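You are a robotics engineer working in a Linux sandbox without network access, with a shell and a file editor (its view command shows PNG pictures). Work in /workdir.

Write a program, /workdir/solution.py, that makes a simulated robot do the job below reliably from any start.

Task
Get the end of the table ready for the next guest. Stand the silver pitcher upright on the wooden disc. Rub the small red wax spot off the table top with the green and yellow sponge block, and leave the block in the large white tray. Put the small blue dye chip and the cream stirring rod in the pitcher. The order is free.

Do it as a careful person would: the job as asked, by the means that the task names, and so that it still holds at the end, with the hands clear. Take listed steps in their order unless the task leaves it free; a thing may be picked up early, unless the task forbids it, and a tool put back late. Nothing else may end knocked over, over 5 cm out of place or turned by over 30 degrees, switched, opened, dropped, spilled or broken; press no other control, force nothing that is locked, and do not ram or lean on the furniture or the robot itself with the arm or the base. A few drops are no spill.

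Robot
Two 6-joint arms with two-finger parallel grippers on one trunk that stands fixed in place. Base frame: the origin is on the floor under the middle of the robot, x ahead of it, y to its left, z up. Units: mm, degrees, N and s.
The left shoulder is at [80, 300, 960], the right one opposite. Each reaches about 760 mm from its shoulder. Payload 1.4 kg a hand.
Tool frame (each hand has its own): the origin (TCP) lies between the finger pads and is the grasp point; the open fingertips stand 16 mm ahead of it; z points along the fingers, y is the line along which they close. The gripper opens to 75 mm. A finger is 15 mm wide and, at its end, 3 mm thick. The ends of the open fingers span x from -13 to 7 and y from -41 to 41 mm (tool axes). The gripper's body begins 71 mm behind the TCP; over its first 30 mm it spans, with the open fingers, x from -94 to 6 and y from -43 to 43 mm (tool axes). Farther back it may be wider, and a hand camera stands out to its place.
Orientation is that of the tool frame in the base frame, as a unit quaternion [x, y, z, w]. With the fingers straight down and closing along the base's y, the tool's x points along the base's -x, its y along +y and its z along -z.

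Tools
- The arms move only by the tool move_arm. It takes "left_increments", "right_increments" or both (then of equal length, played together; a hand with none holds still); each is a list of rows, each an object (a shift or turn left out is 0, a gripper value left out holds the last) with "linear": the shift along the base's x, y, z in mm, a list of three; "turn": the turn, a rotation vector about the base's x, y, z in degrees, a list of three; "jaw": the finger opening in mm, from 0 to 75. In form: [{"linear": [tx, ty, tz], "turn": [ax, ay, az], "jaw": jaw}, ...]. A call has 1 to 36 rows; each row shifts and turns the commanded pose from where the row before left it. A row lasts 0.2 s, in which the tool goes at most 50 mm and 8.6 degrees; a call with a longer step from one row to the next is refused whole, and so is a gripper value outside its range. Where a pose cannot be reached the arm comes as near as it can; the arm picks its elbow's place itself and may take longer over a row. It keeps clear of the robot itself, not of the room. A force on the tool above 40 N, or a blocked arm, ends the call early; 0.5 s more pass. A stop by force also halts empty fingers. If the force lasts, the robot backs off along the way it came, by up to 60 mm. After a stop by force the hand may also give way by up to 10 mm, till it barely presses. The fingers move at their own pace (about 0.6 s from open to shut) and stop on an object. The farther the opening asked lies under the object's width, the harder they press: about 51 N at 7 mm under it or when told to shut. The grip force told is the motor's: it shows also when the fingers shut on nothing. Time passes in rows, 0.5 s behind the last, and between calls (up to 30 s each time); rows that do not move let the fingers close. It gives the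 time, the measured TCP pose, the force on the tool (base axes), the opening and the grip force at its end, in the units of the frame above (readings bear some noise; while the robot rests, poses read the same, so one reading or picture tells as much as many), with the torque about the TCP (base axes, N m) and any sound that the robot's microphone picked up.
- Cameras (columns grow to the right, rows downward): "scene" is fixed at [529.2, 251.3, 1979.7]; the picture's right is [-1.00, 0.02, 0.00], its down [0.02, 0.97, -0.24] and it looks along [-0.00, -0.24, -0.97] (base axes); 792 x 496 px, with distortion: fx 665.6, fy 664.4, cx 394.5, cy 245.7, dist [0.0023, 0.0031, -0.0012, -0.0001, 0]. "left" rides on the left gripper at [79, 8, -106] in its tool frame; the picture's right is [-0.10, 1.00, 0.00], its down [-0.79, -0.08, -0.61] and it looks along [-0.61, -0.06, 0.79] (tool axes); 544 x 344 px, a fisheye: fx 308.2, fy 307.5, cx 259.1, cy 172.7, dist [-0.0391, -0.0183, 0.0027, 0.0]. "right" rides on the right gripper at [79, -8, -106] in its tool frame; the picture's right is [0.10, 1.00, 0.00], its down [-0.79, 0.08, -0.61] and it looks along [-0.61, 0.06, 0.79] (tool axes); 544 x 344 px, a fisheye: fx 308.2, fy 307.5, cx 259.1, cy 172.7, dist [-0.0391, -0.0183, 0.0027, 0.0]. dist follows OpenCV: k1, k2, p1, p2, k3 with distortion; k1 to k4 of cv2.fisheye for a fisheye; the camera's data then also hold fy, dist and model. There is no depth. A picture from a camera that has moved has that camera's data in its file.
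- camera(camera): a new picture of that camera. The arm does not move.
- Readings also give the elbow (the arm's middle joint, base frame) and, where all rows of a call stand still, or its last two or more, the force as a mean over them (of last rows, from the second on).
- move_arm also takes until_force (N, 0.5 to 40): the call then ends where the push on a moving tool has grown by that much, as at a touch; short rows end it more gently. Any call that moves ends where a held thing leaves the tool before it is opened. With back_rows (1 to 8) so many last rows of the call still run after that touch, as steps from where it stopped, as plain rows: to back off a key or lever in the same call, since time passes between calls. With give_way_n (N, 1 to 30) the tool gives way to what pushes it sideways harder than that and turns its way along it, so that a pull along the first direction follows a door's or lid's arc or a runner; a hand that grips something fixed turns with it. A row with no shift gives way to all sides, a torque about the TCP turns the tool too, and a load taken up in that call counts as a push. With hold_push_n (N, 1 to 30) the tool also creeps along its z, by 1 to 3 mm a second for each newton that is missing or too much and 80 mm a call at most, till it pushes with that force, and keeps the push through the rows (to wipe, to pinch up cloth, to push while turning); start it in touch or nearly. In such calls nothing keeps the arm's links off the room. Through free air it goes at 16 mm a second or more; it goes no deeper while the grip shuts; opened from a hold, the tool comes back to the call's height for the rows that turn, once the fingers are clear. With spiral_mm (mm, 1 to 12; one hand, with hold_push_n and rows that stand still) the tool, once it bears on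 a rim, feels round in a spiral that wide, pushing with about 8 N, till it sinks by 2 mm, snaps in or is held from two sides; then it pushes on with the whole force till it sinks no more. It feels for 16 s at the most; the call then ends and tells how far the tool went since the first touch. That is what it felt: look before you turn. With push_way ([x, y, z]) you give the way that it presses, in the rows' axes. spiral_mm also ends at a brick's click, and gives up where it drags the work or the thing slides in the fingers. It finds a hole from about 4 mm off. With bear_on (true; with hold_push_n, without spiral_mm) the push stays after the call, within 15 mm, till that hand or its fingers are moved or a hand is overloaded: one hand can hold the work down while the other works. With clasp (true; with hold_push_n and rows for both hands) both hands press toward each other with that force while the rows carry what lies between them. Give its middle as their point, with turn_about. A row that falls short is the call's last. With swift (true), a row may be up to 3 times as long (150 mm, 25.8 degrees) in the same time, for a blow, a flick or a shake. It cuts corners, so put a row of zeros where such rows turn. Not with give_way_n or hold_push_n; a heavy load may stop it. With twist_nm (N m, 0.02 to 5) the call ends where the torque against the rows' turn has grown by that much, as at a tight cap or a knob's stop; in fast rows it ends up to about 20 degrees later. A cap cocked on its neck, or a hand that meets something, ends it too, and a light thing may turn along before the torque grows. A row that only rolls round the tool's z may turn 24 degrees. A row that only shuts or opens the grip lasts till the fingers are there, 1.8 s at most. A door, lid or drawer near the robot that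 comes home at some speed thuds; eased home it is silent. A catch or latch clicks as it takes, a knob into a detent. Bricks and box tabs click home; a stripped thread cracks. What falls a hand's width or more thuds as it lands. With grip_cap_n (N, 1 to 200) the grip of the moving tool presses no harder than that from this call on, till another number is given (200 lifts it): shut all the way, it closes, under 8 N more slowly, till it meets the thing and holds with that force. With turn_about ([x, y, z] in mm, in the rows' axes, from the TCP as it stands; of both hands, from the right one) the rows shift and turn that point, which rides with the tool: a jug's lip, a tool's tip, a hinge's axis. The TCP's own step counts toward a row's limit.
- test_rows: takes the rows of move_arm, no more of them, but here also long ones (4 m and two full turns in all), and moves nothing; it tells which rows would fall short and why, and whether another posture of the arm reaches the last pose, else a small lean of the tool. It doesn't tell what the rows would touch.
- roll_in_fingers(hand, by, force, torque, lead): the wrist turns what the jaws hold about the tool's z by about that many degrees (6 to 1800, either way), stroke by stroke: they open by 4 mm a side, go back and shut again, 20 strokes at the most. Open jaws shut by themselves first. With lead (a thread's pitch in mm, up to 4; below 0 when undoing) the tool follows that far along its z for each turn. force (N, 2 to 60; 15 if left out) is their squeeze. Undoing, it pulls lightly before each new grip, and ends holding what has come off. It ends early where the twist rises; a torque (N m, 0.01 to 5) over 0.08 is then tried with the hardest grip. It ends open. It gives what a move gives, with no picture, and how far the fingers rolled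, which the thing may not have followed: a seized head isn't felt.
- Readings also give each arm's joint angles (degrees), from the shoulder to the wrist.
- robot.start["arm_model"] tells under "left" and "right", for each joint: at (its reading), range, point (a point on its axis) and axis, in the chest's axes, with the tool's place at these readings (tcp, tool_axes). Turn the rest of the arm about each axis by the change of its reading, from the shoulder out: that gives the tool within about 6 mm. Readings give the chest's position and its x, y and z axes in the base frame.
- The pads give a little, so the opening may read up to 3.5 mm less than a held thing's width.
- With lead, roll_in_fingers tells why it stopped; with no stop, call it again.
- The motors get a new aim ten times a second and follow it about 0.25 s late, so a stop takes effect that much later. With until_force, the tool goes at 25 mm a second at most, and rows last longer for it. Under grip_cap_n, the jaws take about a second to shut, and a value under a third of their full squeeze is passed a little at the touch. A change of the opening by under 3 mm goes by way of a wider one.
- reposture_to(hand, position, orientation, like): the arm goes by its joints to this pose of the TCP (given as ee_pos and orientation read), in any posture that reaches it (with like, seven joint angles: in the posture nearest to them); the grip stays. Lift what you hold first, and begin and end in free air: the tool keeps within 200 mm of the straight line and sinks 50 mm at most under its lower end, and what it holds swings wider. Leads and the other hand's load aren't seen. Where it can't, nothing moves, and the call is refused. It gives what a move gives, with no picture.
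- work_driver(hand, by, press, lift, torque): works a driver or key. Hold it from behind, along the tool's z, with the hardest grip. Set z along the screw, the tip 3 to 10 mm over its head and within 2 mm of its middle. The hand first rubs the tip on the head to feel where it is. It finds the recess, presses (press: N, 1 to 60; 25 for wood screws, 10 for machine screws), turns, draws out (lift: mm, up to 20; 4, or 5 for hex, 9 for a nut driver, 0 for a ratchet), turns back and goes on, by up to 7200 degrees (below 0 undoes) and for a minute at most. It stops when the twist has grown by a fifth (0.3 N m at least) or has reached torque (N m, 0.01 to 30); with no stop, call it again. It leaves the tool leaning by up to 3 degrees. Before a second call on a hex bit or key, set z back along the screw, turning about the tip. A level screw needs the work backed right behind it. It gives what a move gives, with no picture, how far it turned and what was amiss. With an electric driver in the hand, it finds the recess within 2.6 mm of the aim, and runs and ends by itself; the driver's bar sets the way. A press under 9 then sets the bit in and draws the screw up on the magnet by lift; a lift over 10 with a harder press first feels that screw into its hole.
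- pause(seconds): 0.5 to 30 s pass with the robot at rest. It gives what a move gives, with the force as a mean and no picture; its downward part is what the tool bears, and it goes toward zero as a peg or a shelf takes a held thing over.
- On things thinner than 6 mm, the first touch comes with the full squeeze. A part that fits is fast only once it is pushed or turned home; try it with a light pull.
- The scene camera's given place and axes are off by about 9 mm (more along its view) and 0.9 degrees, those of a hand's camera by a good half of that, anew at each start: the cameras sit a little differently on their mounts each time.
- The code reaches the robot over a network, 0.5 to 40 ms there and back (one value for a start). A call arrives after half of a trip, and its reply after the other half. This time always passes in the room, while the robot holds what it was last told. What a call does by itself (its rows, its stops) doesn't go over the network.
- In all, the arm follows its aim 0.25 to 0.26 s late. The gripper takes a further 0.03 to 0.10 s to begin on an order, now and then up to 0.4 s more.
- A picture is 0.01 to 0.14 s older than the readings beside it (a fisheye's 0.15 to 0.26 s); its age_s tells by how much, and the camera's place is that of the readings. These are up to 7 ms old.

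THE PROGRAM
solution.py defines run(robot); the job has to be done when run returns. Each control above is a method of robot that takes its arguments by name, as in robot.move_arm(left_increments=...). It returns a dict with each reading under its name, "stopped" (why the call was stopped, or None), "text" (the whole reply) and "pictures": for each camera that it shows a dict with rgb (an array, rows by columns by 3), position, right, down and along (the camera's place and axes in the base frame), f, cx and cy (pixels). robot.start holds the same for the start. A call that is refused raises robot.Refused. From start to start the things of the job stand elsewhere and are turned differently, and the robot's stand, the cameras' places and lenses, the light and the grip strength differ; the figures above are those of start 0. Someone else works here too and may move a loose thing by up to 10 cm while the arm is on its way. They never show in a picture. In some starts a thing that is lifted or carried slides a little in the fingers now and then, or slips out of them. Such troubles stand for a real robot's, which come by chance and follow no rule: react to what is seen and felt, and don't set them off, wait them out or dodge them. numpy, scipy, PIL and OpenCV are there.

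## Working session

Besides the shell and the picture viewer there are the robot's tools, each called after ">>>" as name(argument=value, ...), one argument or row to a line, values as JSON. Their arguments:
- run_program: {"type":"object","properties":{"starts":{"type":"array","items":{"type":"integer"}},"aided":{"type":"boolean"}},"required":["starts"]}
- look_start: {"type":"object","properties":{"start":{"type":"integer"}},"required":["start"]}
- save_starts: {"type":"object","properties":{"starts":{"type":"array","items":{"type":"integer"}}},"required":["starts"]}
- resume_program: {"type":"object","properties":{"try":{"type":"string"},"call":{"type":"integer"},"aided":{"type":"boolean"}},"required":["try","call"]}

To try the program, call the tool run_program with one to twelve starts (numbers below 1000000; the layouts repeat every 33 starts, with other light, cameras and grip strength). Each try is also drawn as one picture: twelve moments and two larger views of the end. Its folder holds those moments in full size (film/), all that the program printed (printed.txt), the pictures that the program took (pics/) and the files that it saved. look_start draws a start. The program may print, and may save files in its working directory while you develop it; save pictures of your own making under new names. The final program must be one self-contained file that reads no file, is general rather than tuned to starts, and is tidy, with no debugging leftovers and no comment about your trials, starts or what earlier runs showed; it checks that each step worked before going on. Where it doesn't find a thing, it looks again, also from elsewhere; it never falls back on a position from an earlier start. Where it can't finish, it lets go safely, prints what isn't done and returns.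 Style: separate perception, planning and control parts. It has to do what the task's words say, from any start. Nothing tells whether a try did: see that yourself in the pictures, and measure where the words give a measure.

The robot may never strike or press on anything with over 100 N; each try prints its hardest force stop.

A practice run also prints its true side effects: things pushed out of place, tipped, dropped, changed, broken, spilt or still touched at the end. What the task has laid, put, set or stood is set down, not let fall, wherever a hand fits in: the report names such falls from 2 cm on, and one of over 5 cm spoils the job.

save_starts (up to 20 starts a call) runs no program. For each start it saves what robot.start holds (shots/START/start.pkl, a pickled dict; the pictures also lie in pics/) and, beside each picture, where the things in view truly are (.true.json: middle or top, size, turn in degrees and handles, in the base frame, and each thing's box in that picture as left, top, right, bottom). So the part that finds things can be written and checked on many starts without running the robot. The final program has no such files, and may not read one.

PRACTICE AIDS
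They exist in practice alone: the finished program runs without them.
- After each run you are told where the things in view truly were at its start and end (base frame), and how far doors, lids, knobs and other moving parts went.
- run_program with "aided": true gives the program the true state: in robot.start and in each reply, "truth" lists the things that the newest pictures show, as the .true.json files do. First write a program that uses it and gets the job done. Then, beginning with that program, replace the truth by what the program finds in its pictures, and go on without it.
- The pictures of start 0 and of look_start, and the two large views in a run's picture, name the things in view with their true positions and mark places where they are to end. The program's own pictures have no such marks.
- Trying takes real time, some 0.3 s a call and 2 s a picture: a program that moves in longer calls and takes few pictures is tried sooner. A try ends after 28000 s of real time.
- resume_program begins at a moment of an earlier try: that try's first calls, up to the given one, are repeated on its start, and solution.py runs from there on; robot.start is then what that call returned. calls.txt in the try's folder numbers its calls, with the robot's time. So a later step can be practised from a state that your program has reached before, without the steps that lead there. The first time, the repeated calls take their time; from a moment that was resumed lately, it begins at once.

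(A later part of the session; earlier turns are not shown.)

```bash
cd /workdir; cat parts/p2_fit.py; cat parts/p4_space.py
```

```text
# ======================================================================================
# Perception: outlines, and the joint estimate of cameras, arms and things
# ======================================================================================

# The cue that is higher on each piece than beside it, and the least step that counts as its edge.
EDGE_CUES = {"table": ("wood", 0.035), "tray": ("pale", 0.035), "body": (None, 0.12), "grip": ("dark", 0.06),
             "bar": ("dark", 0.06), "disc": ("light", 0.04), "scourer": ("green", 0.05), "chip": ("blue", 0.08),
             "shaft": ("cream", 0.02), "knob": ("cream", 0.02), "fingers": ("dark", 0.08)}
SHAPE_DOUBT = {"table": 2.5, "tray": 1.5, "pitcher": 1.0, "sponge": 1.2}

# The open right gripper's outline as its own camera sees it, in the tool's frame; the left is its mirror.
FINGER_OUTLINE = [
    [[6, -61.7, -66.5], [6, -61.9, -53.8], [6, -53.3, -30.5], [6, -45.3, -10.6], [6, -41.8, 9.6]],
    [[-8.1, -37.8, 13.2], [-17.3, -38.3, 6.3], [-45.8, -40.5, -22.0]],
    [[4.7, -23.9, -62.0], [3.6, -6.0, -62.0]],
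    [[-16.7, 4.0, -62.0], [-16.4, 22.0, -62.0]],
    [[-56.7, 42.0, -35.6], [-34.8, 40.0, -10.7], [-7.2, 37.8, 13.6]],
    [[6, 40.5, 12.1], [6, 45.0, -9.3], [6, 53.6, -29.9], [6, 62.9, -53.0]],
    [[6, 62.0, -59.8], [6, 40.0, -74.6]],
]


def subdivide(view, pose, chain, spacing=7.0):
    """Points along a chain of corners, some pixels apart in the picture, and the chain's direction there."""
    chain = np.asarray(chain, float)
    chain = chain[np.append(True, np.abs(np.diff(chain, axis=0)).sum(1) > 0)]
    share = np.linspace(0, 1, 200 if len(chain) < 8 else 24, endpoint=False)[None, :, None]
    sides = np.diff(chain, axis=0)[:, None]
    dense = (chain[:-1, None] + share * sides).reshape(-1, 3)
    direction = unit(sides + 0 * share).reshape(-1, 3)
    steps = np.linalg.norm(np.diff(view.pixels(place(pose, dense)), axis=0), axis=1)
    run = np.cumsum(np.minimum(steps, 3 * spacing))
    index = np.searchsorted(run, np.arange(spacing / 2, run[-1], spacing))
    return dense[index], direction[index]


def silhouette(view, pose, corners):
    """The corners of a convex piece that form its outline in a picture, in order and closed."""
    rays = place(pose, corners) - view.position
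    ahead = unit(unit(rays).mean(0))
    depth = rays @ ahead
    if depth.min() < 10 or ahead @ view.pose[:3, 2] < 0.2:
        return None
    right = unit(np.cross(ahead, [0.1, 0.9, 0.3]))
    flat = np.stack([rays @ right, rays @ np.cross(ahead, right)], 1) / depth[:, None]
    order = cv2.convexHull((flat * 1000).astype(np.float32), clockwise=False, returnPoints=False)[:, 0]
    return corners[np.append(order, order[0])]


def outline_points(view, pose, thing, piece):
    """Points on a piece's outline, in the thing's frame, with their outward normals in the picture."""
    if piece == "table":
        half, (x, y, _) = TABLE_WIDTH / 2, place(inverse(pose), view.position[None])[0]
        right, near, left = -TABLE_THICKNESS * np.array([y < -half, x < 0, y > half])
        chain = [[800, -half, right], [0, -half, right], [0, -half, near], [0, half, near], [0, half, left],
                 [800, half, left]]
    elif piece == "disc":
        chain = circle(DISC_RADIUS, DISC_HEIGHT)[-np.arange(49) % 48]
    else:
        chain = silhouette(view, pose, PIECES[thing][piece])
        if chain is None:
            return np.zeros((0, 3)), np.zeros((0, 2))
    size = np.ptp(view.pixels(place(pose, np.array(chain, float))), axis=0).max()
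    points, direction = subdivide(view, pose, chain, np.clip(size / 12, 2.0, 8.0))
    return points, picture_normals(view, pose, points, direction)


def picture_normals(view, pose, points, direction):
    tangent = unit(view.pixels(place(pose, points + 0.1 * direction)) - view.pixels(place(pose, points)))
    return tangent[:, ::-1] * [1, -1]


FACES = {(thing, piece): np.unique(ConvexHull(corners, qhull_options="QJ").equations.round(2), axis=0)
         for thing, pieces in PIECES.items() if thing != "table" for piece, corners in pieces.items()}


def behind(view, points, pose, faces, margin=3.0):
    """Which points a convex piece hides from the camera, or nearly so."""
    start = place(inverse(pose), points) @ faces[:, :3].T + faces[:, 3] - margin
    end = place(inverse(pose), view.position[None]) @ faces[:, :3].T + faces[:, 3] - margin
    crossing = start / (start - end + 1e-9)
    enter = np.where(start > 0, np.where(end > 0, np.inf, crossing), 0).max(1)
    leave = np.where((start <= 0) & (end > 0), crossing, 1).min(1)
    return enter < leave


def unobstructed(view, points, owner, poses):
    """Which points of a piece are in the picture, and hidden neither by the robot nor by other pieces."""
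    clear = view.shows(points) & (unit(points - view.position) @ view.pose[:3, 2] > 0.5)
    for (thing, piece), faces in FACES.items():
        if thing not in poses or (thing, piece) == owner or (piece, owner[1]) == ("foam", "scourer"):
            continue
        hidden = behind(view, points, poses[thing], faces)
        if thing == "tray" and owner[0] != "table":
            rays = view.position - points
            at_rim = points + rays * np.maximum((TABLE_Z + TRAY_HEIGHT + 3 - points[:, 2:]) / rays[:, 2:], 0)
            hidden &= ~(in_tray(poses[thing], points, 5) & in_tray(poses[thing], at_rim, 8))
        clear &= ~hidden
    return clear


def find_edges(view, pixels, normals, piece, reach):
    """How far along each normal the piece's edge lies, in pixels; NaN where none shows."""
    cue, least = EDGE_CUES[piece]
    steps = np.arange(-reach - 2, reach + 2.1, 0.5)
    line = pixels[:, None] + steps[:, None] * normals[:, None]
    along = normals[:, None, ::-1] * [1.5, -1.5]

    def drop(name):
        profile = sum(view.sample(view.cues[name], line + k * along) for k in (-1, 0, 1)) / 3
        return (profile[:, :-8] + 2 * profile[:, 2:-6] - 2 * profile[:, 6:-2] - profile[:, 8:]) / 3

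    response = drop(cue) if cue else np.hypot(drop("light"), 4 * drop("wood"))
    if piece != "fingers":
        covered = view.sample(view.hidden, line, outside=1)
        response *= cv2.dilate(covered, np.ones((1, 9), np.uint8))[:, 4:-4] == 0
    steps = steps[4:-4]
    best = np.argmax(response * np.exp(-0.5 * (steps / (0.8 * reach)) ** 2), axis=1).clip(2, len(steps) - 3)
    rows = np.arange(len(best))
    best = (best - 1 + np.argmax([response[rows, best + k] for k in (-1, 0, 1)], axis=0))
    before, peak, after = (response[rows, best + k] for k in (-1, 0, 1))
    fine = np.clip(0.25 * (before - after) / np.minimum(before - 2 * peak + after, -1e-9), -0.5, 0.5)
    return np.where((peak > least) & (peak >= before) & (peak >= after), steps[best] + fine, np.nan)


class Outline:
    """Points on the part of a piece's outline that should show in a picture, and the edges found near them."""

    def __init__(self, view, pose, thing, piece, points, normals):
        self.view, self.thing, self.piece, self.points, self.normals = view, thing, piece, points, normals
        self.expected = len(points)
        self.pixels = view.pixels(place(pose, points))
        pixels_per_mm = view.focal[0] / np.linalg.norm(place(pose, points) - view.position, axis=1)
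        self.noise = np.hypot(0.6, SHAPE_DOUBT.get(thing, 0.8) * pixels_per_mm)

    def likeness(self, relative):
        """How well the outline lies on edges, for poses of the thing in the camera's frame."""
        pixels = self.view.lens(place(relative, self.points))
        cue, least = EDGE_CUES[self.piece]
        image = cv2.GaussianBlur(self.view.cues[cue or "light"], (0, 0), 2.0)
        drop = self.view.sample(image, pixels - 4 * self.normals) - self.view.sample(image, pixels + 4 * self.normals)
        return np.clip((drop if cue else np.abs(drop)) / (2 * least), 0, 1).mean(-1) * np.sqrt(self.expected)

    def seek(self, reach):
        """Keeps the points that have an edge within reach, in pixels."""
        offsets = find_edges(self.view, self.pixels, self.normals, self.piece, reach)
        found = np.isfinite(offsets)
        self.points, self.normals, self.noise = self.points[found], self.normals[found], self.noise[found]
        self.targets = self.pixels[found] + offsets[found, None] * self.normals
        self.width = np.hypot(self.noise, (reach - 3) / 3)
        self.weight = np.full(found.sum(), min(0.5, 8 / max(1, found.sum())))
        return self

    def misfit(self, relative):
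        """Distances from the edges in pixels, for poses of the thing in the camera's frame."""
        return ((self.view.lens(place(relative, self.points)) - self.targets) * self.normals).sum(-1)


def outlines(view, poses, things):
    """The outlines that the pieces of some things should have in a picture."""
    found = []
    for thing, piece in ((thing, piece) for thing in things for piece in PIECES[thing] if piece in EDGE_CUES):
        points, normals = outline_points(view, poses[thing], thing, piece)
        clear = unobstructed(view, place(poses[thing], points), (thing, piece), poses) if len(points) else []
        if np.sum(clear) >= 3:
            found.append(Outline(view, poses[thing], thing, piece, points[clear], normals[clear]))
    return found


def finger_outline(view, hand, tool):
    """The outline of a hand's open fingers in the picture of its own camera."""
    chains = [np.array(c, float) if hand == "right" else np.multiply(c, [1, -1, 1])[::-1] for c in FINGER_OUTLINE]
    points, direction = (np.vstack(part) for part in zip(*(subdivide(view, tool, chain, 8) for chain in chains)))
    return Outline(view, tool, hand, "fingers", points, picture_normals(view, tool, points, direction))


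class Belief:
    """A Gaussian estimate of named groups of numbers."""

    def __init__(self):
        self.slots, self.mean, self.covariance = {}, np.zeros(0), np.zeros((0, 0))

    def reset(self, name, sigma):
        """Starts a group anew at zero, unrelated to the others."""
        if name not in self.slots:
            self.slots[name] = slice(len(self.mean), len(self.mean) + len(sigma))
            self.mean = np.pad(self.mean, (0, len(sigma)))
            self.covariance = np.pad(self.covariance, (0, len(sigma)))
        slot = self.slots[name]
        self.mean[slot] = self.covariance[slot] = self.covariance[:, slot] = 0
        self.covariance[slot, slot] = np.diag(np.square(sigma))

    def loosen(self, name, sigma):
        self.covariance[self.slots[name], self.slots[name]] += np.diag(np.square(sigma))

    def fade(self, name, kept, sigma):
        """Lets a group drift toward zero with the given spread, keeping a share of what was known."""
        slot = self.slots[name]
        self.mean[slot] *= kept
        self.covariance[slot] *= kept
        self.covariance[:, slot] *= kept
        self.loosen(name, np.multiply(sigma, np.sqrt(1 - kept ** 2)))

    def get(self, name, state=None):
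        return (self.mean if state is None else state)[..., self.slots[name]]

    @staticmethod
    def linearise(function, state):
        """A function's values at a state, and their slopes along each of the state's numbers."""
        values = function(state + 1e-3 * np.vstack([np.zeros(len(state)), np.eye(len(state))]))
        return values[0], (values[1:] - values[0]) / 1e-3

    def spread(self, function):
        """The standard deviations of a function's values."""
        slopes = self.linearise(function, self.mean)[1]
        return np.sqrt(np.einsum("i...,ij,j...->...", slopes, self.covariance, slopes, optimize=True))

    def most_likely(self, score, random):
        """A state that scores well, found by drawing from the belief and then ever closer to the best draw."""
        best, root = self.mean, np.linalg.cholesky(self.covariance)
        whitened = np.zeros(len(best))
        for scale, count in ((1.3, 1200), (0.5, 400), (0.25, 300)):
            draws = whitened + scale * random.standard_normal((count, len(best))) * (np.arange(count) > 0)[:, None]
            states = self.mean + draws @ root.T
            index = np.argmax(score(states))
            best, whitened = states[index], draws[index]
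        return best

    def solve(self, misfits, start, width, weights):
        """The robust fit of this belief and some measurements: (mean, covariance)."""
        state, prior = start.copy(), np.linalg.inv(self.covariance)
        for _ in range(4):
            error, slopes = self.linearise(misfits, state)
            weight = weights / width ** 2 / (1 + (error / (1.5 * width)) ** 2) ** 2
            information = prior + (slopes * weight) @ slopes.T
            state += np.linalg.solve(information, prior @ (self.mean - state) - slopes @ (weight * error))
        return state, np.linalg.inv(information)


def nudge(values):
    """The small change of frame that six numbers stand for: a shift and a rotation vector."""
    return frame(values[..., :3], from_rotvec(values[..., 3:]))


# ======================================================================================
# Planning: free space, and ways through it
# ======================================================================================

FAR = 45.0


def box_distance(points, middle, half, corner=0.0):
    """The signed distance from a box with rounded corners, in two or three dimensions."""
    beyond = np.abs(points - middle) - (np.asarray(half) - corner)
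    return np.linalg.norm(np.maximum(beyond, 0), axis=-1) + np.minimum(beyond.max(-1), 0) - corner


def segment_distance(points, start, end):
    along, offset = np.subtract(end, start), points - start
    return np.linalg.norm(offset - np.clip(offset @ along / (along @ along), 0, 1)[..., None] * along, axis=-1)


def distance_to(thing, points):
    """The signed distance of points, given in a thing's frame, from its surface."""
    if thing == "table":
        return box_distance(points, (TABLE_LENGTH / 2, 0, -200), (TABLE_LENGTH / 2, TABLE_WIDTH / 2, 200))
    if thing == "stand":
        return box_distance(points, (0, 0, 450), (135, 480, 450))
    if thing == "sponge":
        return box_distance(points, (0, 0, SPONGE_HEIGHT / 2), np.array([SPONGE_LENGTH, SPONGE_WIDTH, SPONGE_HEIGHT]) / 2)
    if thing == "chip":
        return box_distance(points, (0, 0, 0), (CHIP_LENGTH / 2, CHIP_WIDTH / 2, CHIP_HEIGHT), 6)
    if thing == "rod":
        tip, neck, end = rod_axis([-ROD_HALF + ROD_THIN, ROD_NECK + ROD_THICK, ROD_HALF - ROD_THICK])
        return np.minimum(segment_distance(points, tip, neck) - ROD_THIN, segment_distance(points, neck, end) - ROD_THICK)
    if thing == "tray":
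        section = np.stack([box_distance(points[..., :2], 0, (TRAY_LENGTH / 2, TRAY_WIDTH / 2), 30), points[..., 2]], -1)
        foot = (-TRAY_SLOPE - 2, 0)
        return np.minimum(segment_distance(section, (-4, TRAY_HEIGHT - 4), foot),
                          segment_distance(section, foot, (-TRAY_WIDTH, 0))) - TRAY_FLOOR
    section = np.stack([np.hypot(points[..., 0], points[..., 1]), points[..., 2]], -1)
    if thing in ("disc", "wax"):
        return box_distance(section, 0, (DISC_RADIUS, DISC_HEIGHT) if thing == "disc" else (WAX_RADIUS, 1))
    if thing == "jar":
        return np.minimum(box_distance(section, 0, (JAR_RADIUS + 5, JAR_HEIGHT)),
                          box_distance(section, 0, (WICK_RADIUS + 8, WICK_HEIGHT)))
    foot, (inner, outer), (low, high) = (PITCHER_RADIUS - 1.5, 1.5), HANDLE_X, HANDLE_Z
    return np.minimum.reduce([
        segment_distance(section, foot, (PITCHER_LIP - 1.5, PITCHER_HEIGHT - 1.5)) - 1.5,
        segment_distance(section, foot, (0, 1.5)) - 1.5,
        segment_distance(points, (-PITCHER_LIP, 0, PITCHER_HEIGHT - 12), (-PITCHER_LIP - 5, 0, PITCHER_HEIGHT - 4)) - 4,
        box_distance(points, ((inner + outer) / 2, 0, (low + high) / 2),
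                     ((outer - inner) / 2, HANDLE_HALF_WIDTH, (high - low) / 2)),
        box_distance(points, ((PITCHER_LIP + outer) / 2, 0, high - 6), ((outer - PITCHER_LIP) / 2, HANDLE_HALF_WIDTH, 6)),
        box_distance(points, (PITCHER_LIP + 5, 0, high - 16), (6, HANDLE_HALF_WIDTH + 2, 17))])


def padded(points, radius):
    """Spheres as rows of x, y, z and radius."""
    return np.column_stack([points, np.broadcast_to(radius, len(points))])


ROD_STATIONS = np.linspace(-ROD_HALF + ROD_THIN, ROD_HALF - ROD_THICK, 36)

# Spheres that stand for each thing while it is carried, and how far each thing extends from its origin.
BODIES = {
    "sponge": padded(box(np.linspace(-1, 1, 9), np.linspace(-1, 1, 7), (0, 1, 2))
                     * [SPONGE_LENGTH / 2, SPONGE_WIDTH / 2, SPONGE_HEIGHT / 2], 0),
    "chip": padded(PIECES["chip"]["chip"], 0),
    "rod": padded(rod_axis(ROD_STATIONS), np.where(ROD_STATIONS > ROD_NECK, ROD_THICK, ROD_THIN)),
    "pitcher": padded(np.vstack([circle(r, z, 32) for r, z in ((20, 0), (40, 0), (PITCHER_RADIUS, 0), (60, 18),
                                                               (60.5, 36), (61, 70), (PITCHER_LIP, PITCHER_HEIGHT))]
                                + [box(HANDLE_X, (-HANDLE_HALF_WIDTH, HANDLE_HALF_WIDTH), np.linspace(*HANDLE_Z, 7))]), 0),
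    "tray": padded(np.vstack([padded(along_polygon(ring(TRAY_LENGTH - inset, TRAY_WIDTH - inset, 30, 0), 10)[0], z)
                              for inset, z in ((2 * TRAY_SLOPE, 2), (TRAY_SLOPE, 20), (0, TRAY_HEIGHT - 4))]), 0),
}
EXTENT = {"table": np.inf, "stand": np.inf, "tray": 245, "pitcher": 160, "disc": 62, "jar": 130, "sponge": 64,
          "chip": 20, "rod": 92, "wax": WAX_RADIUS}


# The hand as spheres in the tool's frame, padded more where its shape and place are less sure.
HAND_BODY = np.vstack([padded(PALM, 5), padded(MOTORS, 7), padded(CAMERA_ARM, 6)])
HAND_CORNERS = np.vstack([padded(box((-94, 6), (-43, 43), (-71,)), 5), padded(CAMERA_ARM[-12:], 6)])


def finger_spheres(opening):
    fingers = np.vstack([finger_points(opening, side) for side in (1, -1)])
    return padded(fingers, np.interp(fingers[:, 2], (-60, 6), (3, 0)))


def carried_spheres(world, hand):
    """The spheres of a hand and of all that rides with it, in its tool's frame."""
    spheres = [HAND_BODY, finger_spheres(world.opening(hand))]
    for thing in world.riding_with(hand):
        relative = inverse(world.tool(hand)) @ world.pose(thing)
        spheres.append(padded(place(relative, BODIES[thing][:, :3]), BODIES[thing][:, 3]))
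    return np.vstack(spheres)


class Space:
    """The room for one arm among some things, the other arm being parked."""

    def __init__(self, world, hand, poses=None, without=()):
        self.world, self.hand = world, hand
        poses = world.poses() if poses is None else poses
        self.poses = {thing: pose for thing, pose in {**poses, "stand": np.eye(4)}.items() if thing not in without}

    def gaps(self, points, radii):
        """For each set of spheres, its least distance from the things."""
        gaps = np.full(points.shape[:-1], FAR)
        radii = np.broadcast_to(radii, gaps.shape)
        for thing, pose in self.poses.items():
            if np.isfinite(EXTENT[thing]):
                near = np.square(points - pose[:3, 3]).sum(-1) < np.square(EXTENT[thing] + FAR + radii)
            else:
                near = points[..., 2] < TABLE_Z + FAR + radii
            distance = distance_to(thing, (points[near] - pose[:3, 3]) @ pose[:3, :3]) - radii[near]
            gaps[near] = np.minimum(gaps[near], distance)
        return gaps.min(-1)

    def body_gaps(self, poses, spheres):
        """The clearance of some spheres that ride in each of some frames."""
        flat = poses.reshape(-1, 4, 4)
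        gaps = [self.gaps(place(flat[i:i + 400], spheres[:, :3]), spheres[:, 3]) for i in range(0, len(flat), 400)]
        return np.concatenate(gaps + [[]]).reshape(poses.shape[:-2])

    def arm_gaps(self, joints, spheres):
        """The clearance of the arm, and of spheres that ride with its tool, at some joint readings."""
        joints = np.nan_to_num(joints)
        centres, radii = arm_spheres(self.hand, joints)
        return np.minimum(self.body_gaps(self.world.tool_at(self.hand, joints), spheres),
                          self.gaps(centres[..., 3:, :], radii[3:] + 5))

    def route(self, start, goal):
        """Joint readings along a short and free way between two postures, or None.

        A load is kept over the table where that can be done, and the pitcher is kept upright."""
        spheres, load = carried_spheres(self.world, self.hand), self.world.held(self.hand)
        grip = inverse(self.world.tool(self.hand)) @ self.world.pose(load or self.hand)
        ways = self.arcs(start, goal, grip if load == "pitcher" else None)
        tools = tool_pose(self.hand, ways)
        places = tools[..., :3, 3]
        steps = np.linalg.norm(np.diff(places, axis=1), axis=-1) + 1.5 * np.abs(np.diff(ways, axis=1)).max(-1)
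        lengths = steps.sum(1) + 20 * np.maximum(6 - leeway(ways).min(1), 0)
        if load:
            lengths += 2 * (steps * ~over_table(self.poses["table"], (tools @ grip)[:, 1:, :3, 3], 25)).sum(1)
        ample, end_gaps = 22 if load == "pitcher" else 32, self.arm_gaps(np.array([start, goal]), spheres)
        best, least = None, np.inf
        for index in np.argsort(lengths):
            if lengths[index] >= least:
                break
            apart = np.linalg.norm(places[index, :, None] - places[index, [0, -1]], axis=-1)
            enough = (end_gaps - 2 + 0.25 * apart).min(1)
            for every in (4, 1):
                gaps = self.arm_gaps(ways[index, ::every], spheres)
                margin = gaps[gaps < enough[::every]].min(initial=ample)
                cost = lengths[index] + 20 * (ample - margin) if margin >= 7 else np.inf
                if cost >= least:
                    break
            else:
                best, least = ways[index], cost
        return best

    def arcs(self, start, goal, upright):
        """Ways between two postures that bulge upward and toward the arm's base, the hand leaning more on them."""
        leans = (0, 15, 32) if upright is None else (0, 8)
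        up, inward, lean, late, early = np.array(list(itertools.product(
            (0, 20, 45, 80, 130, 190), (0, 40, 100, 180), leans, (0, 0.2), (0, 0.2)))).T[..., None, None]
        time = np.linspace(0, 1, 49)[:, None]
        share = np.clip((time - late) / (1 - late - early), 0, 1)
        bulge = np.sin(np.pi / 2 * np.minimum(np.minimum(time, 1 - time) / 0.3, 1))
        tools, ends = tool_pose(self.hand, start + share * (goal - start)), tool_pose(self.hand, np.array([start, goal]))
        outward = unit((tools[..., :3, 3] - arm_base(self.hand)) * [1, 1, 0])
        tools[..., 2:3, 3] = ends[0, 2, 3] + share * (ends[1, 2, 3] - ends[0, 2, 3])
        tools[..., :3, 3] += bulge * (up * UP - inward * outward)
        turns = np.cross(outward, UP) * lean * bulge
        if upright is not None:
            first, last = (ends @ upright)[:, :3, 2]
            turns += np.degrees(np.cross((tools @ upright)[..., :3, 2], first + share * (last - first)))
        tools[..., :3, :3] = from_rotvec(turns.reshape(-1, 3)).reshape(turns.shape + (3,)) @ tools[..., :3, :3]
        ways = joints_for(self.hand, tools)
        least = min(2, leeway(start), leeway(goal)) - 0.5
        return ways[(leeway(ways).min(1) >= least) & (np.abs(np.diff(ways, axis=1)).max((1, 2)) < 15)]


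def leeway(joints):
    """How far joint readings are from the arm's limits, in degrees or in steps of 2 mm of reach."""
    bend = np.radians(np.maximum(joints[..., 2] - STRAIGHT_ELBOW, 0))
    reach = (np.linalg.norm(UPPER_ARM) + np.linalg.norm(FOREARM)) * (1 - np.cos(bend / 2))
    limits = np.minimum(joints - JOINT_LOW, JOINT_HIGH - joints).min(-1)
    return np.nan_to_num(np.minimum(limits, reach / 2), nan=-99)
```

```bash
cd /workdir; sed -n 1,340p parts/p5_plan.py
```

```text
# ======================================================================================
# Planning: grips, places to put things, and the choice among them
# ======================================================================================

# How each thing is handled: the openings before and after the grip, the squeeze, and the range of openings
# that show it to be held.
Hold = namedtuple("Hold", "before after squeeze widths")
HOLDS = {"pitcher": Hold(46, 46, 200, (2, 26)), "sponge": Hold(75, 75, 12, (8, 62)), "chip": Hold(50, 29, 30, (8, 27)),
         "rod": Hold(42, 32, 40, (4, 20)), "tray": Hold(40, 40, 20, (0, 40))}
STAND_OFF = 45.0
BACKED_OFF = frame((0, 0, -STAND_OFF))
PAD = np.array([[x, 0, z] for z in np.arange(FINGERTIP, -45, -1.0)
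                for x in np.arange(FINGER_FRONT, np.interp(-z, -FINGER_Z, FINGER_BACK), -1.0)])


def pinches(point, yaw, leans, cover):
    """Tool frames that close level along a heading, either way round, and lean about it.

    The fingers reach down to the point, and the lowest cover mm of their pads are centred over it."""
    frames = []
    for flip, lean in itertools.product((-90, 90), leans):
        axes = turn(2, yaw + flip) @ turn(1, lean) @ FINGERS_DOWN
        pad = PAD @ axes.T
        part = pad[pad[:, 2] < pad[:, 2].min() + cover]
        frames.append(frame(point - np.append((part.min(0) + part.max(0))[:2] / 2, part[:, 2].min()), axes))
    return np.array(frames)


def lean_of(tools):
    return 180 - tilt_of(tools)


def either_way(*leans):
    return np.unique([sign * lean for lean in leans for sign in (1, -1)])


def pitcher_grips():
    """Pinches of the wall below the rim, clear of handle and spout, and of the handle."""
    wall = np.vstack([pinches((PITCHER_RADIUS + 1, 0, PITCHER_HEIGHT - depth), 0, either_way(*leans), depth)
                      for depth, leans in ((30, (0, 15, 30, 40)), (25, (48, 54)), (20, (60,)), (16, (65,)))])
    rim = np.vstack([standing(0, 0, 0, side * angle) @ wall for side in (1, -1) for angle in range(40, 151, 10)])
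    handle = np.vstack([pinches((HANDLE_X[0] + 2, 0, HANDLE_Z[1] - depth), 90, either_way(*leans), depth)
                        for depth, leans in ((45, (20, 30, 40, 48, 55, 62)), (35, (55, 62, 68)), (26, (62, 68, 74)))])
    handle = handle[handle[:, 0, 2] < 0]
    return np.vstack([rim, handle]), np.append((np.maximum(lean_of(rim) - 48, 0) / 18) ** 2,
                                               (np.maximum(handle[:, 2, 3] - 70, 0) / 20) ** 2)


def sponge_grips():
    """Pinches across the sponge; a leaning hand holds it a little higher, and nearer to the arm."""
    frames = np.vstack([pinches((0, 0, 8 + lean / 10), 90, either_way(lean), SPONGE_HEIGHT - 8 - lean / 10)
                        for lean in (0, 10, 20, 30, 38, 45)])
    return shifted(frames, -15 * frames[:, :3, 2] * [1, 0, 0]), (lean_of(frames) / 45) ** 2


def chip_grips():
    """Pinches from all sides but the sharp corners, best across two of the chip's faces."""
    yaws, faces = np.arange(35, 146, 10), np.degrees(np.arctan2(CHIP_LENGTH, CHIP_WIDTH))
    frames = np.array([pinches((0, 0, 1.5), yaw, either_way(0, 12, 22, 30, 36, 41, 45, 50, 55), 8) for yaw in yaws])
    askew = np.abs(np.minimum(yaws, 180 - yaws) - faces)
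    return frames.reshape(-1, 4, 4), ((lean_of(frames) / 50) ** 2 + 0.5 * (askew[:, None] / 35) ** 2).ravel()


def rod_grips():
    """Pinches of the knob, also rolled about the rod."""
    frames, costs = [], []
    for x, roll in itertools.product((52, 64, 76), np.arange(-60, 61, 12)):
        axis = frame(rod_axis([x])[0])
        level = pinches((0, 0, -ROD_THICK), 90, np.arange(-48, 49, 12), 2 * ROD_THICK)
        frames.append(axis @ frame(axes=turn(0, roll)) @ level)
        costs.append(0.5 * (lean_of(level) / 48) ** 2 + 0.5 * (roll / 45) ** 2 + 0.3 * (x > 70))
    return np.vstack(frames), np.concatenate(costs)


WALL_SLOPE = np.degrees(np.arctan2(TRAY_SLOPE, TRAY_HEIGHT))


def straddling_opening(grip):
    """The opening that leaves the tray's wall just loose between the fingers, so that they cannot tilt it."""
    return 10 + 25 * np.tan(np.arcsin(abs(grip[2, 1])) - np.radians(WALL_SLOPE))


def tray_grips():
    """The fingers astride the sloping wall along its straight parts; to reach farther, they may slope more than it."""
    walls, costs = [], []
    for more in (0, 8, 16, 24):
        slope = turn(1, WALL_SLOPE + more)
        walls.append(frame((-TRAY_SLOPE / 3, 0, TRAY_HEIGHT - 13), slope) @ pinches((0, 0, -10), 0, np.arange(-45, 46, 15), 23))
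        costs.append((lean_of(walls[-1]) / 70) ** 2 + (more / 20) ** 2)
    points, normals = along_polygon(ring(TRAY_LENGTH, TRAY_WIDTH, 50, 0), 30)
    straight = np.abs(normals).max(1) > 0.999
    points, normals = points[straight], normals[straight]
    off_middle = np.abs(points[:, 0] * normals[:, 1] - points[:, 1] * normals[:, 0])
    frames = standing(*points.T, 0, heading(normals))[:, None] @ np.vstack(walls)
    return frames.reshape(-1, 4, 4), (np.concatenate(costs) + (off_middle[:, None] / 200) ** 2).ravel()


# For each thing: the tool's frames in the thing's own, and what speaks against each of them.
GRIPS = {"pitcher": pitcher_grips(), "sponge": sponge_grips(), "chip": chip_grips(), "rod": rod_grips(),
         "tray": tray_grips()}

# Where a thing may go, in the frame of a base thing: its goals, the poses from which it goes straight to them,
# and what speaks against each.  A station of the tool tells these of the tool instead of its load.
Station = namedtuple("Station", "base goals entries costs of_tool", defaults=[False])

# A step of the job: a hand takes a thing with a grip, tips it so far as it lifts it, and brings it to the chosen
# goal of each station in turn.
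Transfer = namedtuple("Transfer", "cost thing hand grip tip stations choices")
NO_TRANSFER = Transfer(np.inf, None, None, None, 0, (), ())
EXTRA_STEP = 1.5


def strain(value, least, ample):
    """0 where a margin is ample, rising to 1 where it is the least that will do, and infinite below."""
    return np.where(value < least, np.inf, (np.maximum(ample - value, 0) / (ample - least)) ** 2)


def from_above(base, goals, height, costs):
    kept = np.isfinite(costs)
    return Station(base, goals[kept], shifted(goals[kept], height * UP), costs[kept])


# The hand reaches farther the more it leans, so it may tip what it lifts: degrees, and what speaks against it.
TIPS = {0: 0.0, 10: 0.3, 20: 0.9}


def raised(poses, height, tip, toward):
    """Upright things lifted clear of a height, and tipped toward a point."""
    outward = unit((poses[..., :3, 3] - toward) * [1, 1, 0])
    return frame(poses[..., :3, 3] + (height + 55 * np.sin(np.radians(tip))) * UP,
                 from_rotvec(np.cross(outward, UP) * tip) @ poses[..., :3, :3])


def grid(xs, ys, z, yaws):
    x, y, yaw = box(xs, ys, yaws).T
    return standing(x, y, z, yaw)


# How deep the hand goes into the pitcher: its lean, and the tool's place outward of the axis and above the foot.
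DIPS = ((20, -4, 62), (25, 2, 61), (30, 10, 62), (35, 18, 61), (40, 22, 68), (45, 24, 78), (50, 22, 86),
        (55, 18, 94), (60, 12, 104), (65, 0, 113))


def chip_station():
    """The fingers as deep in the pitcher as the hand allows; it may lean more while it comes over the rim."""
    def dipped(lean, out, z):
        return frame((out, 0, z), turn(1, -lean) @ FINGERS_DOWN)

    ways = np.array([between(dipped(lean + more, out - more / 2, PITCHER_HEIGHT + 34), dipped(lean, out, z),
                             np.linspace(0, 1, 6)) for lean, out, z in DIPS for more in (0, 10, 20)])
    ways = (standing(0, 0, 0, np.arange(0, 360, 10))[:, None, None] @ ways).reshape(-1, 6, 4, 4)
    spheres = np.vstack([HAND_BODY, finger_spheres(HOLDS["chip"].after)])
    ways = ways[[(distance_to("pitcher", place(way, spheres[:, :3])) - spheres[:, 3]).min() > 2.5 for way in ways]]
    costs = (ways[:, -1, 2, 3] - 61) / 18 + gap_between(ways[:, 0], ways[:, -1])[1] / 80
    return Station("pitcher", ways[:, -1], ways[:, 0], costs, of_tool=True)


def rod_station():
    """The rod leaning in the pitcher, away from the handle; it comes from above or along its length."""
    yaws = np.arange(45, 316, 15)
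    rolls = [frame(rod_axis([0])[0], turn(0, roll)) @ frame(-rod_axis([0])[0]) for roll in range(-100, 101, 20)]
    goals = np.vstack([standing(0, 0, 0, yaws) @ leaning_rod(-40, 5) @ roll for roll in rolls])
    outward = unit(goals[:, :3, 0] * [1, 1, 0])
    entries = np.vstack([shifted(goals, (PITCHER_HEIGHT + 12) * UP + out * outward) for out in (25, 70)])
    return Station("pitcher", np.vstack([goals, goals]), entries, np.zeros(len(entries)))


FILLING_STATIONS = {"chip": chip_station(), "rod": rod_station()}


class Planner:
    """Chooses hands, grips and goals among the things as they stand, or as they are imagined to."""

    def __init__(self, world, failures=(), poses=None):
        self.world, self.failures = world, failures
        self.poses = world.poses() if poses is None else poses
        self.picks = {}

    def imagine(self, thing, pose):
        """A planner for when a thing, with all that rides on it, stands elsewhere."""
        change, moved = pose @ inverse(self.poses[thing]), self.load(thing)
        return type(self)(self.world, self.failures,
                          {name: change @ old if name in moved else old for name, old in self.poses.items()})

    def after(self, transfer):
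        """A planner for when a transfer has been made."""
        station = transfer.stations[-1]
        return self.imagine(transfer.thing, self.poses[station.base] @ station.goals[transfer.choices[-1]])

    def space(self, hand, *without):
        return Space(self.world, hand, self.poses, without)

    def knows(self, *things):
        return all(thing in self.poses for thing in things)

    def is_in_tray(self, thing):
        return self.knows(thing, "tray") and in_tray(self.poses["tray"], self.poses[thing][:3, 3], TRAY_SLOPE)

    def load(self, thing):
        """A thing and all that moves with it."""
        if thing == "tray":
            return [name for name in self.poses if name != "table" and self.is_in_tray(name)]
        return [thing, *self.world.riding_with(thing)]

    def room_around(self, thing, poses, *without):
        """How far a thing would be from the others at some poses; only the sponge may come on the wax."""
        space = self.space(None, "table", *self.load(thing), *without)
        if thing != "sponge" and self.world.has_wax():
            space.poses["wax"] = self.poses["table"] @ frame(self.world.wax.mean(0))
        return space.body_gaps(poses, BODIES[thing])

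    def nearer_hand(self, thing):
        return min(SIDE, key=lambda hand: flat_distance(self.poses[thing], frame(arm_base(hand))))

    # ---- what speaks against poses of the tool

    def reach_cost(self, hand, *tools):
        return 2 * strain(np.min([leeway(self.world.rough_joints(hand, t)) for t in tools], 0), 3, 12)

    def room_cost(self, hand, opening, tools, without=()):
        """The fingers may come nearer to things than the rest of the arm, and nearest to the table."""
        tools, space = np.array(tools), self.space(hand, *without)
        body = space.arm_gaps(self.world.rough_joints(hand, tools), HAND_BODY).min(0)
        space.poses["table"] = shifted(space.poses["table"], -7 * UP)
        fingers = space.body_gaps(tools, finger_spheres(opening)).min(0)
        return 3 * strain(body, 0, 20) + 4 * strain(fingers, 0, 9)

    def with_rough_room(self, costs, hand, tools, without):
        """Some costs, each with a quickly found lower bound of its room cost added."""
        costs, kept = costs.copy(), np.isfinite(costs)
        costs[kept] += 3 * strain(self.space(hand, *without).body_gaps(tools[kept], HAND_CORNERS), 0, 20)
        return costs

    def lifted(self, hand, thing, tip):
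        """A thing's pose once it is just clear of what it stood on or in; the tray is only slid."""
        pose = self.poses[thing]
        if thing == "tray":
            return pose
        if self.is_in_tray(thing):
            return raised(pose, TRAY_HEIGHT + 18, tip, arm_base(hand))
        return raised(shifted(pose, 8 * unit((arm_base(hand) - pose[:3, 3]) * [1, 1, 0])), 20, tip, arm_base(hand))

    def pick_costs(self, hand, thing):
        """For each grip, the cost of taking and lifting a thing with it, and how far the thing is tipped."""
        if (hand, thing) not in self.picks:
            (grips, costs), hold = GRIPS[thing], HOLDS[thing]
            tools = self.poses[thing] @ grips
            costs = costs + self.reach_cost(hand, tools, tools @ BACKED_OFF)
            for failure in self.failures:
                if (failure.hand, failure.thing) == (hand, thing):
                    costs += 0.7 * (np.max(gap_between(grips, failure.grip), 0) < 12)
            kept = np.isfinite(costs)
            way = [tools[kept] @ frame((0, 0, -back)) for back in (0, STAND_OFF / 3, STAND_OFF)]
            costs[kept] += self.room_cost(hand, hold.before, way)
            kept, tips = np.isfinite(costs), list(TIPS)[:1 if thing == "tray" else None]
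            lifts = np.full((len(tips), len(grips)), np.inf)
            for row, tip in zip(lifts, tips):
                tools = self.lifted(hand, thing, tip) @ grips[kept]
                row[kept] = TIPS[tip] + self.reach_cost(hand, tools) + self.room_cost(hand, 20, [tools], self.load(thing))
            self.picks[hand, thing] = costs + lifts.min(0), np.array(tips)[lifts.argmin(0)]
        return self.picks[hand, thing]

    def pick_cost(self, thing):
        return min(self.pick_costs(hand, thing)[0].min() for hand in SIDE)

    def place_bounds(self, hand, thing, grips, station):
        """For each grip and goal: the tool's poses, their cost for reach alone, and a lower bound of all their cost."""
        goals, entries = (self.poses[station.base] @ poses @ grips[:, None] for poses in station[1:3])
        ways = [goals, entries] + [goals @ BACKED_OFF] * (not station.of_tool)
        reach = station.costs + self.reach_cost(hand, *ways)
        return ways, reach, self.with_rough_room(reach, hand, goals, self.ignored(thing, station))

    def ignored(self, thing, station):
        """What is no obstacle at a station; one of the tool already keeps clear of its base."""
        return self.load(thing) + [station.base] * station.of_tool

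    def place_costs(self, hand, thing, grips, station, before, slack=0.3):
        """For each grip, the cost of its best goal, and that goal's number.

        before is each grip's cost so far; grips that cannot come within slack of the best are passed over."""
        if station.of_tool and len(grips) > 1:
            costs, choices = self.place_costs(hand, thing, grips[:1], station, np.zeros(1))
            return costs.repeat(len(grips)), choices.repeat(len(grips))
        ways, reach, bounds = self.place_bounds(hand, thing, np.eye(4)[None] if station.of_tool else grips, station)
        costs, choices = np.full(len(grips), np.inf), np.zeros(len(grips), int)
        for _ in range(15):
            hopes = np.where(bounds < costs[:, None], bounds + before[:, None], np.inf)
            order = np.argsort(hopes, axis=None)[:80]
            pairs = np.unravel_index(order[hopes.flat[order] < (costs + before).min(initial=99) + slack], hopes.shape)
            if not len(pairs[0]):
                break
            exact = reach[pairs] + self.room_cost(hand, HOLDS[thing].after, [way[pairs] for way in ways],
                                                  self.ignored(thing, station))
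            bounds[pairs] = np.inf
            for grip, goal, cost in zip(*pairs, exact):
                if cost < costs[grip]:
                    costs[grip], choices[grip] = cost, goal
        return costs, choices

    def transfer(self, thing, *stations):
        """The best hand and grip to take a thing to some stations in turn."""
        best = NO_TRANSFER
        for hand in SIDE:
            costs, tips = self.pick_costs(hand, thing)
            kept = np.flatnonzero(costs < best.cost)
            if not len(kept):
                continue
            grips, costs, choices = GRIPS[thing][0][kept], costs[kept], []
            for number, station in reversed(list(enumerate(stations))):
                more, choice = self.place_costs(hand, thing, grips, station, costs, 0.3 + 3 * number)
                costs = costs + more
                choices.insert(0, choice)
            if costs.min() < best.cost:
                index = np.argmin(costs)
                best = Transfer(costs[index], thing, hand, grips[index], tips[kept[index]], stations,
                                [choice[index] for choice in choices])
        return best

    def goal_for_load(self, hand, station):
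        """The number of the best goal that is still free for what a hand holds, or None."""
        thing = self.world.held(hand)
        grip = inverse(self.poses[thing]) @ self.world.tool(hand)
        if station.base != "pitcher":
            room = self.room_around(thing, self.poses[station.base] @ station.goals, station.base)
            station = station._replace(costs=station.costs + strain(room, 1, 12))
        costs, choices = self.place_costs(hand, thing, grip[None], station, np.zeros(1))
        return choices[0] if np.isfinite(costs[0]) else None

    def viewpoint(self, hand, tool):
        """A posture some way short of a grip, from which the hand's camera shows the thing."""
        tools = np.array([raised(tool @ frame((0, 0, -back)), up, tip, arm_base(hand))
                          for tip in (0, 12, 24) for back, up in ((90, 20), (100, 0), (70, 0))] + [tool @ BACKED_OFF])
        costs = self.reach_cost(hand, tools) + self.room_cost(hand, 50, [tools]) + 0.15 * np.arange(len(tools))
        return self.world.joints_to(hand, tools[np.argmin(costs)])

    def lookouts(self, hand):
        """Postures from which a hand's camera shows the near end of the table, from several sides."""
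        base, s = arm_base(hand), SIDE[hand]
```

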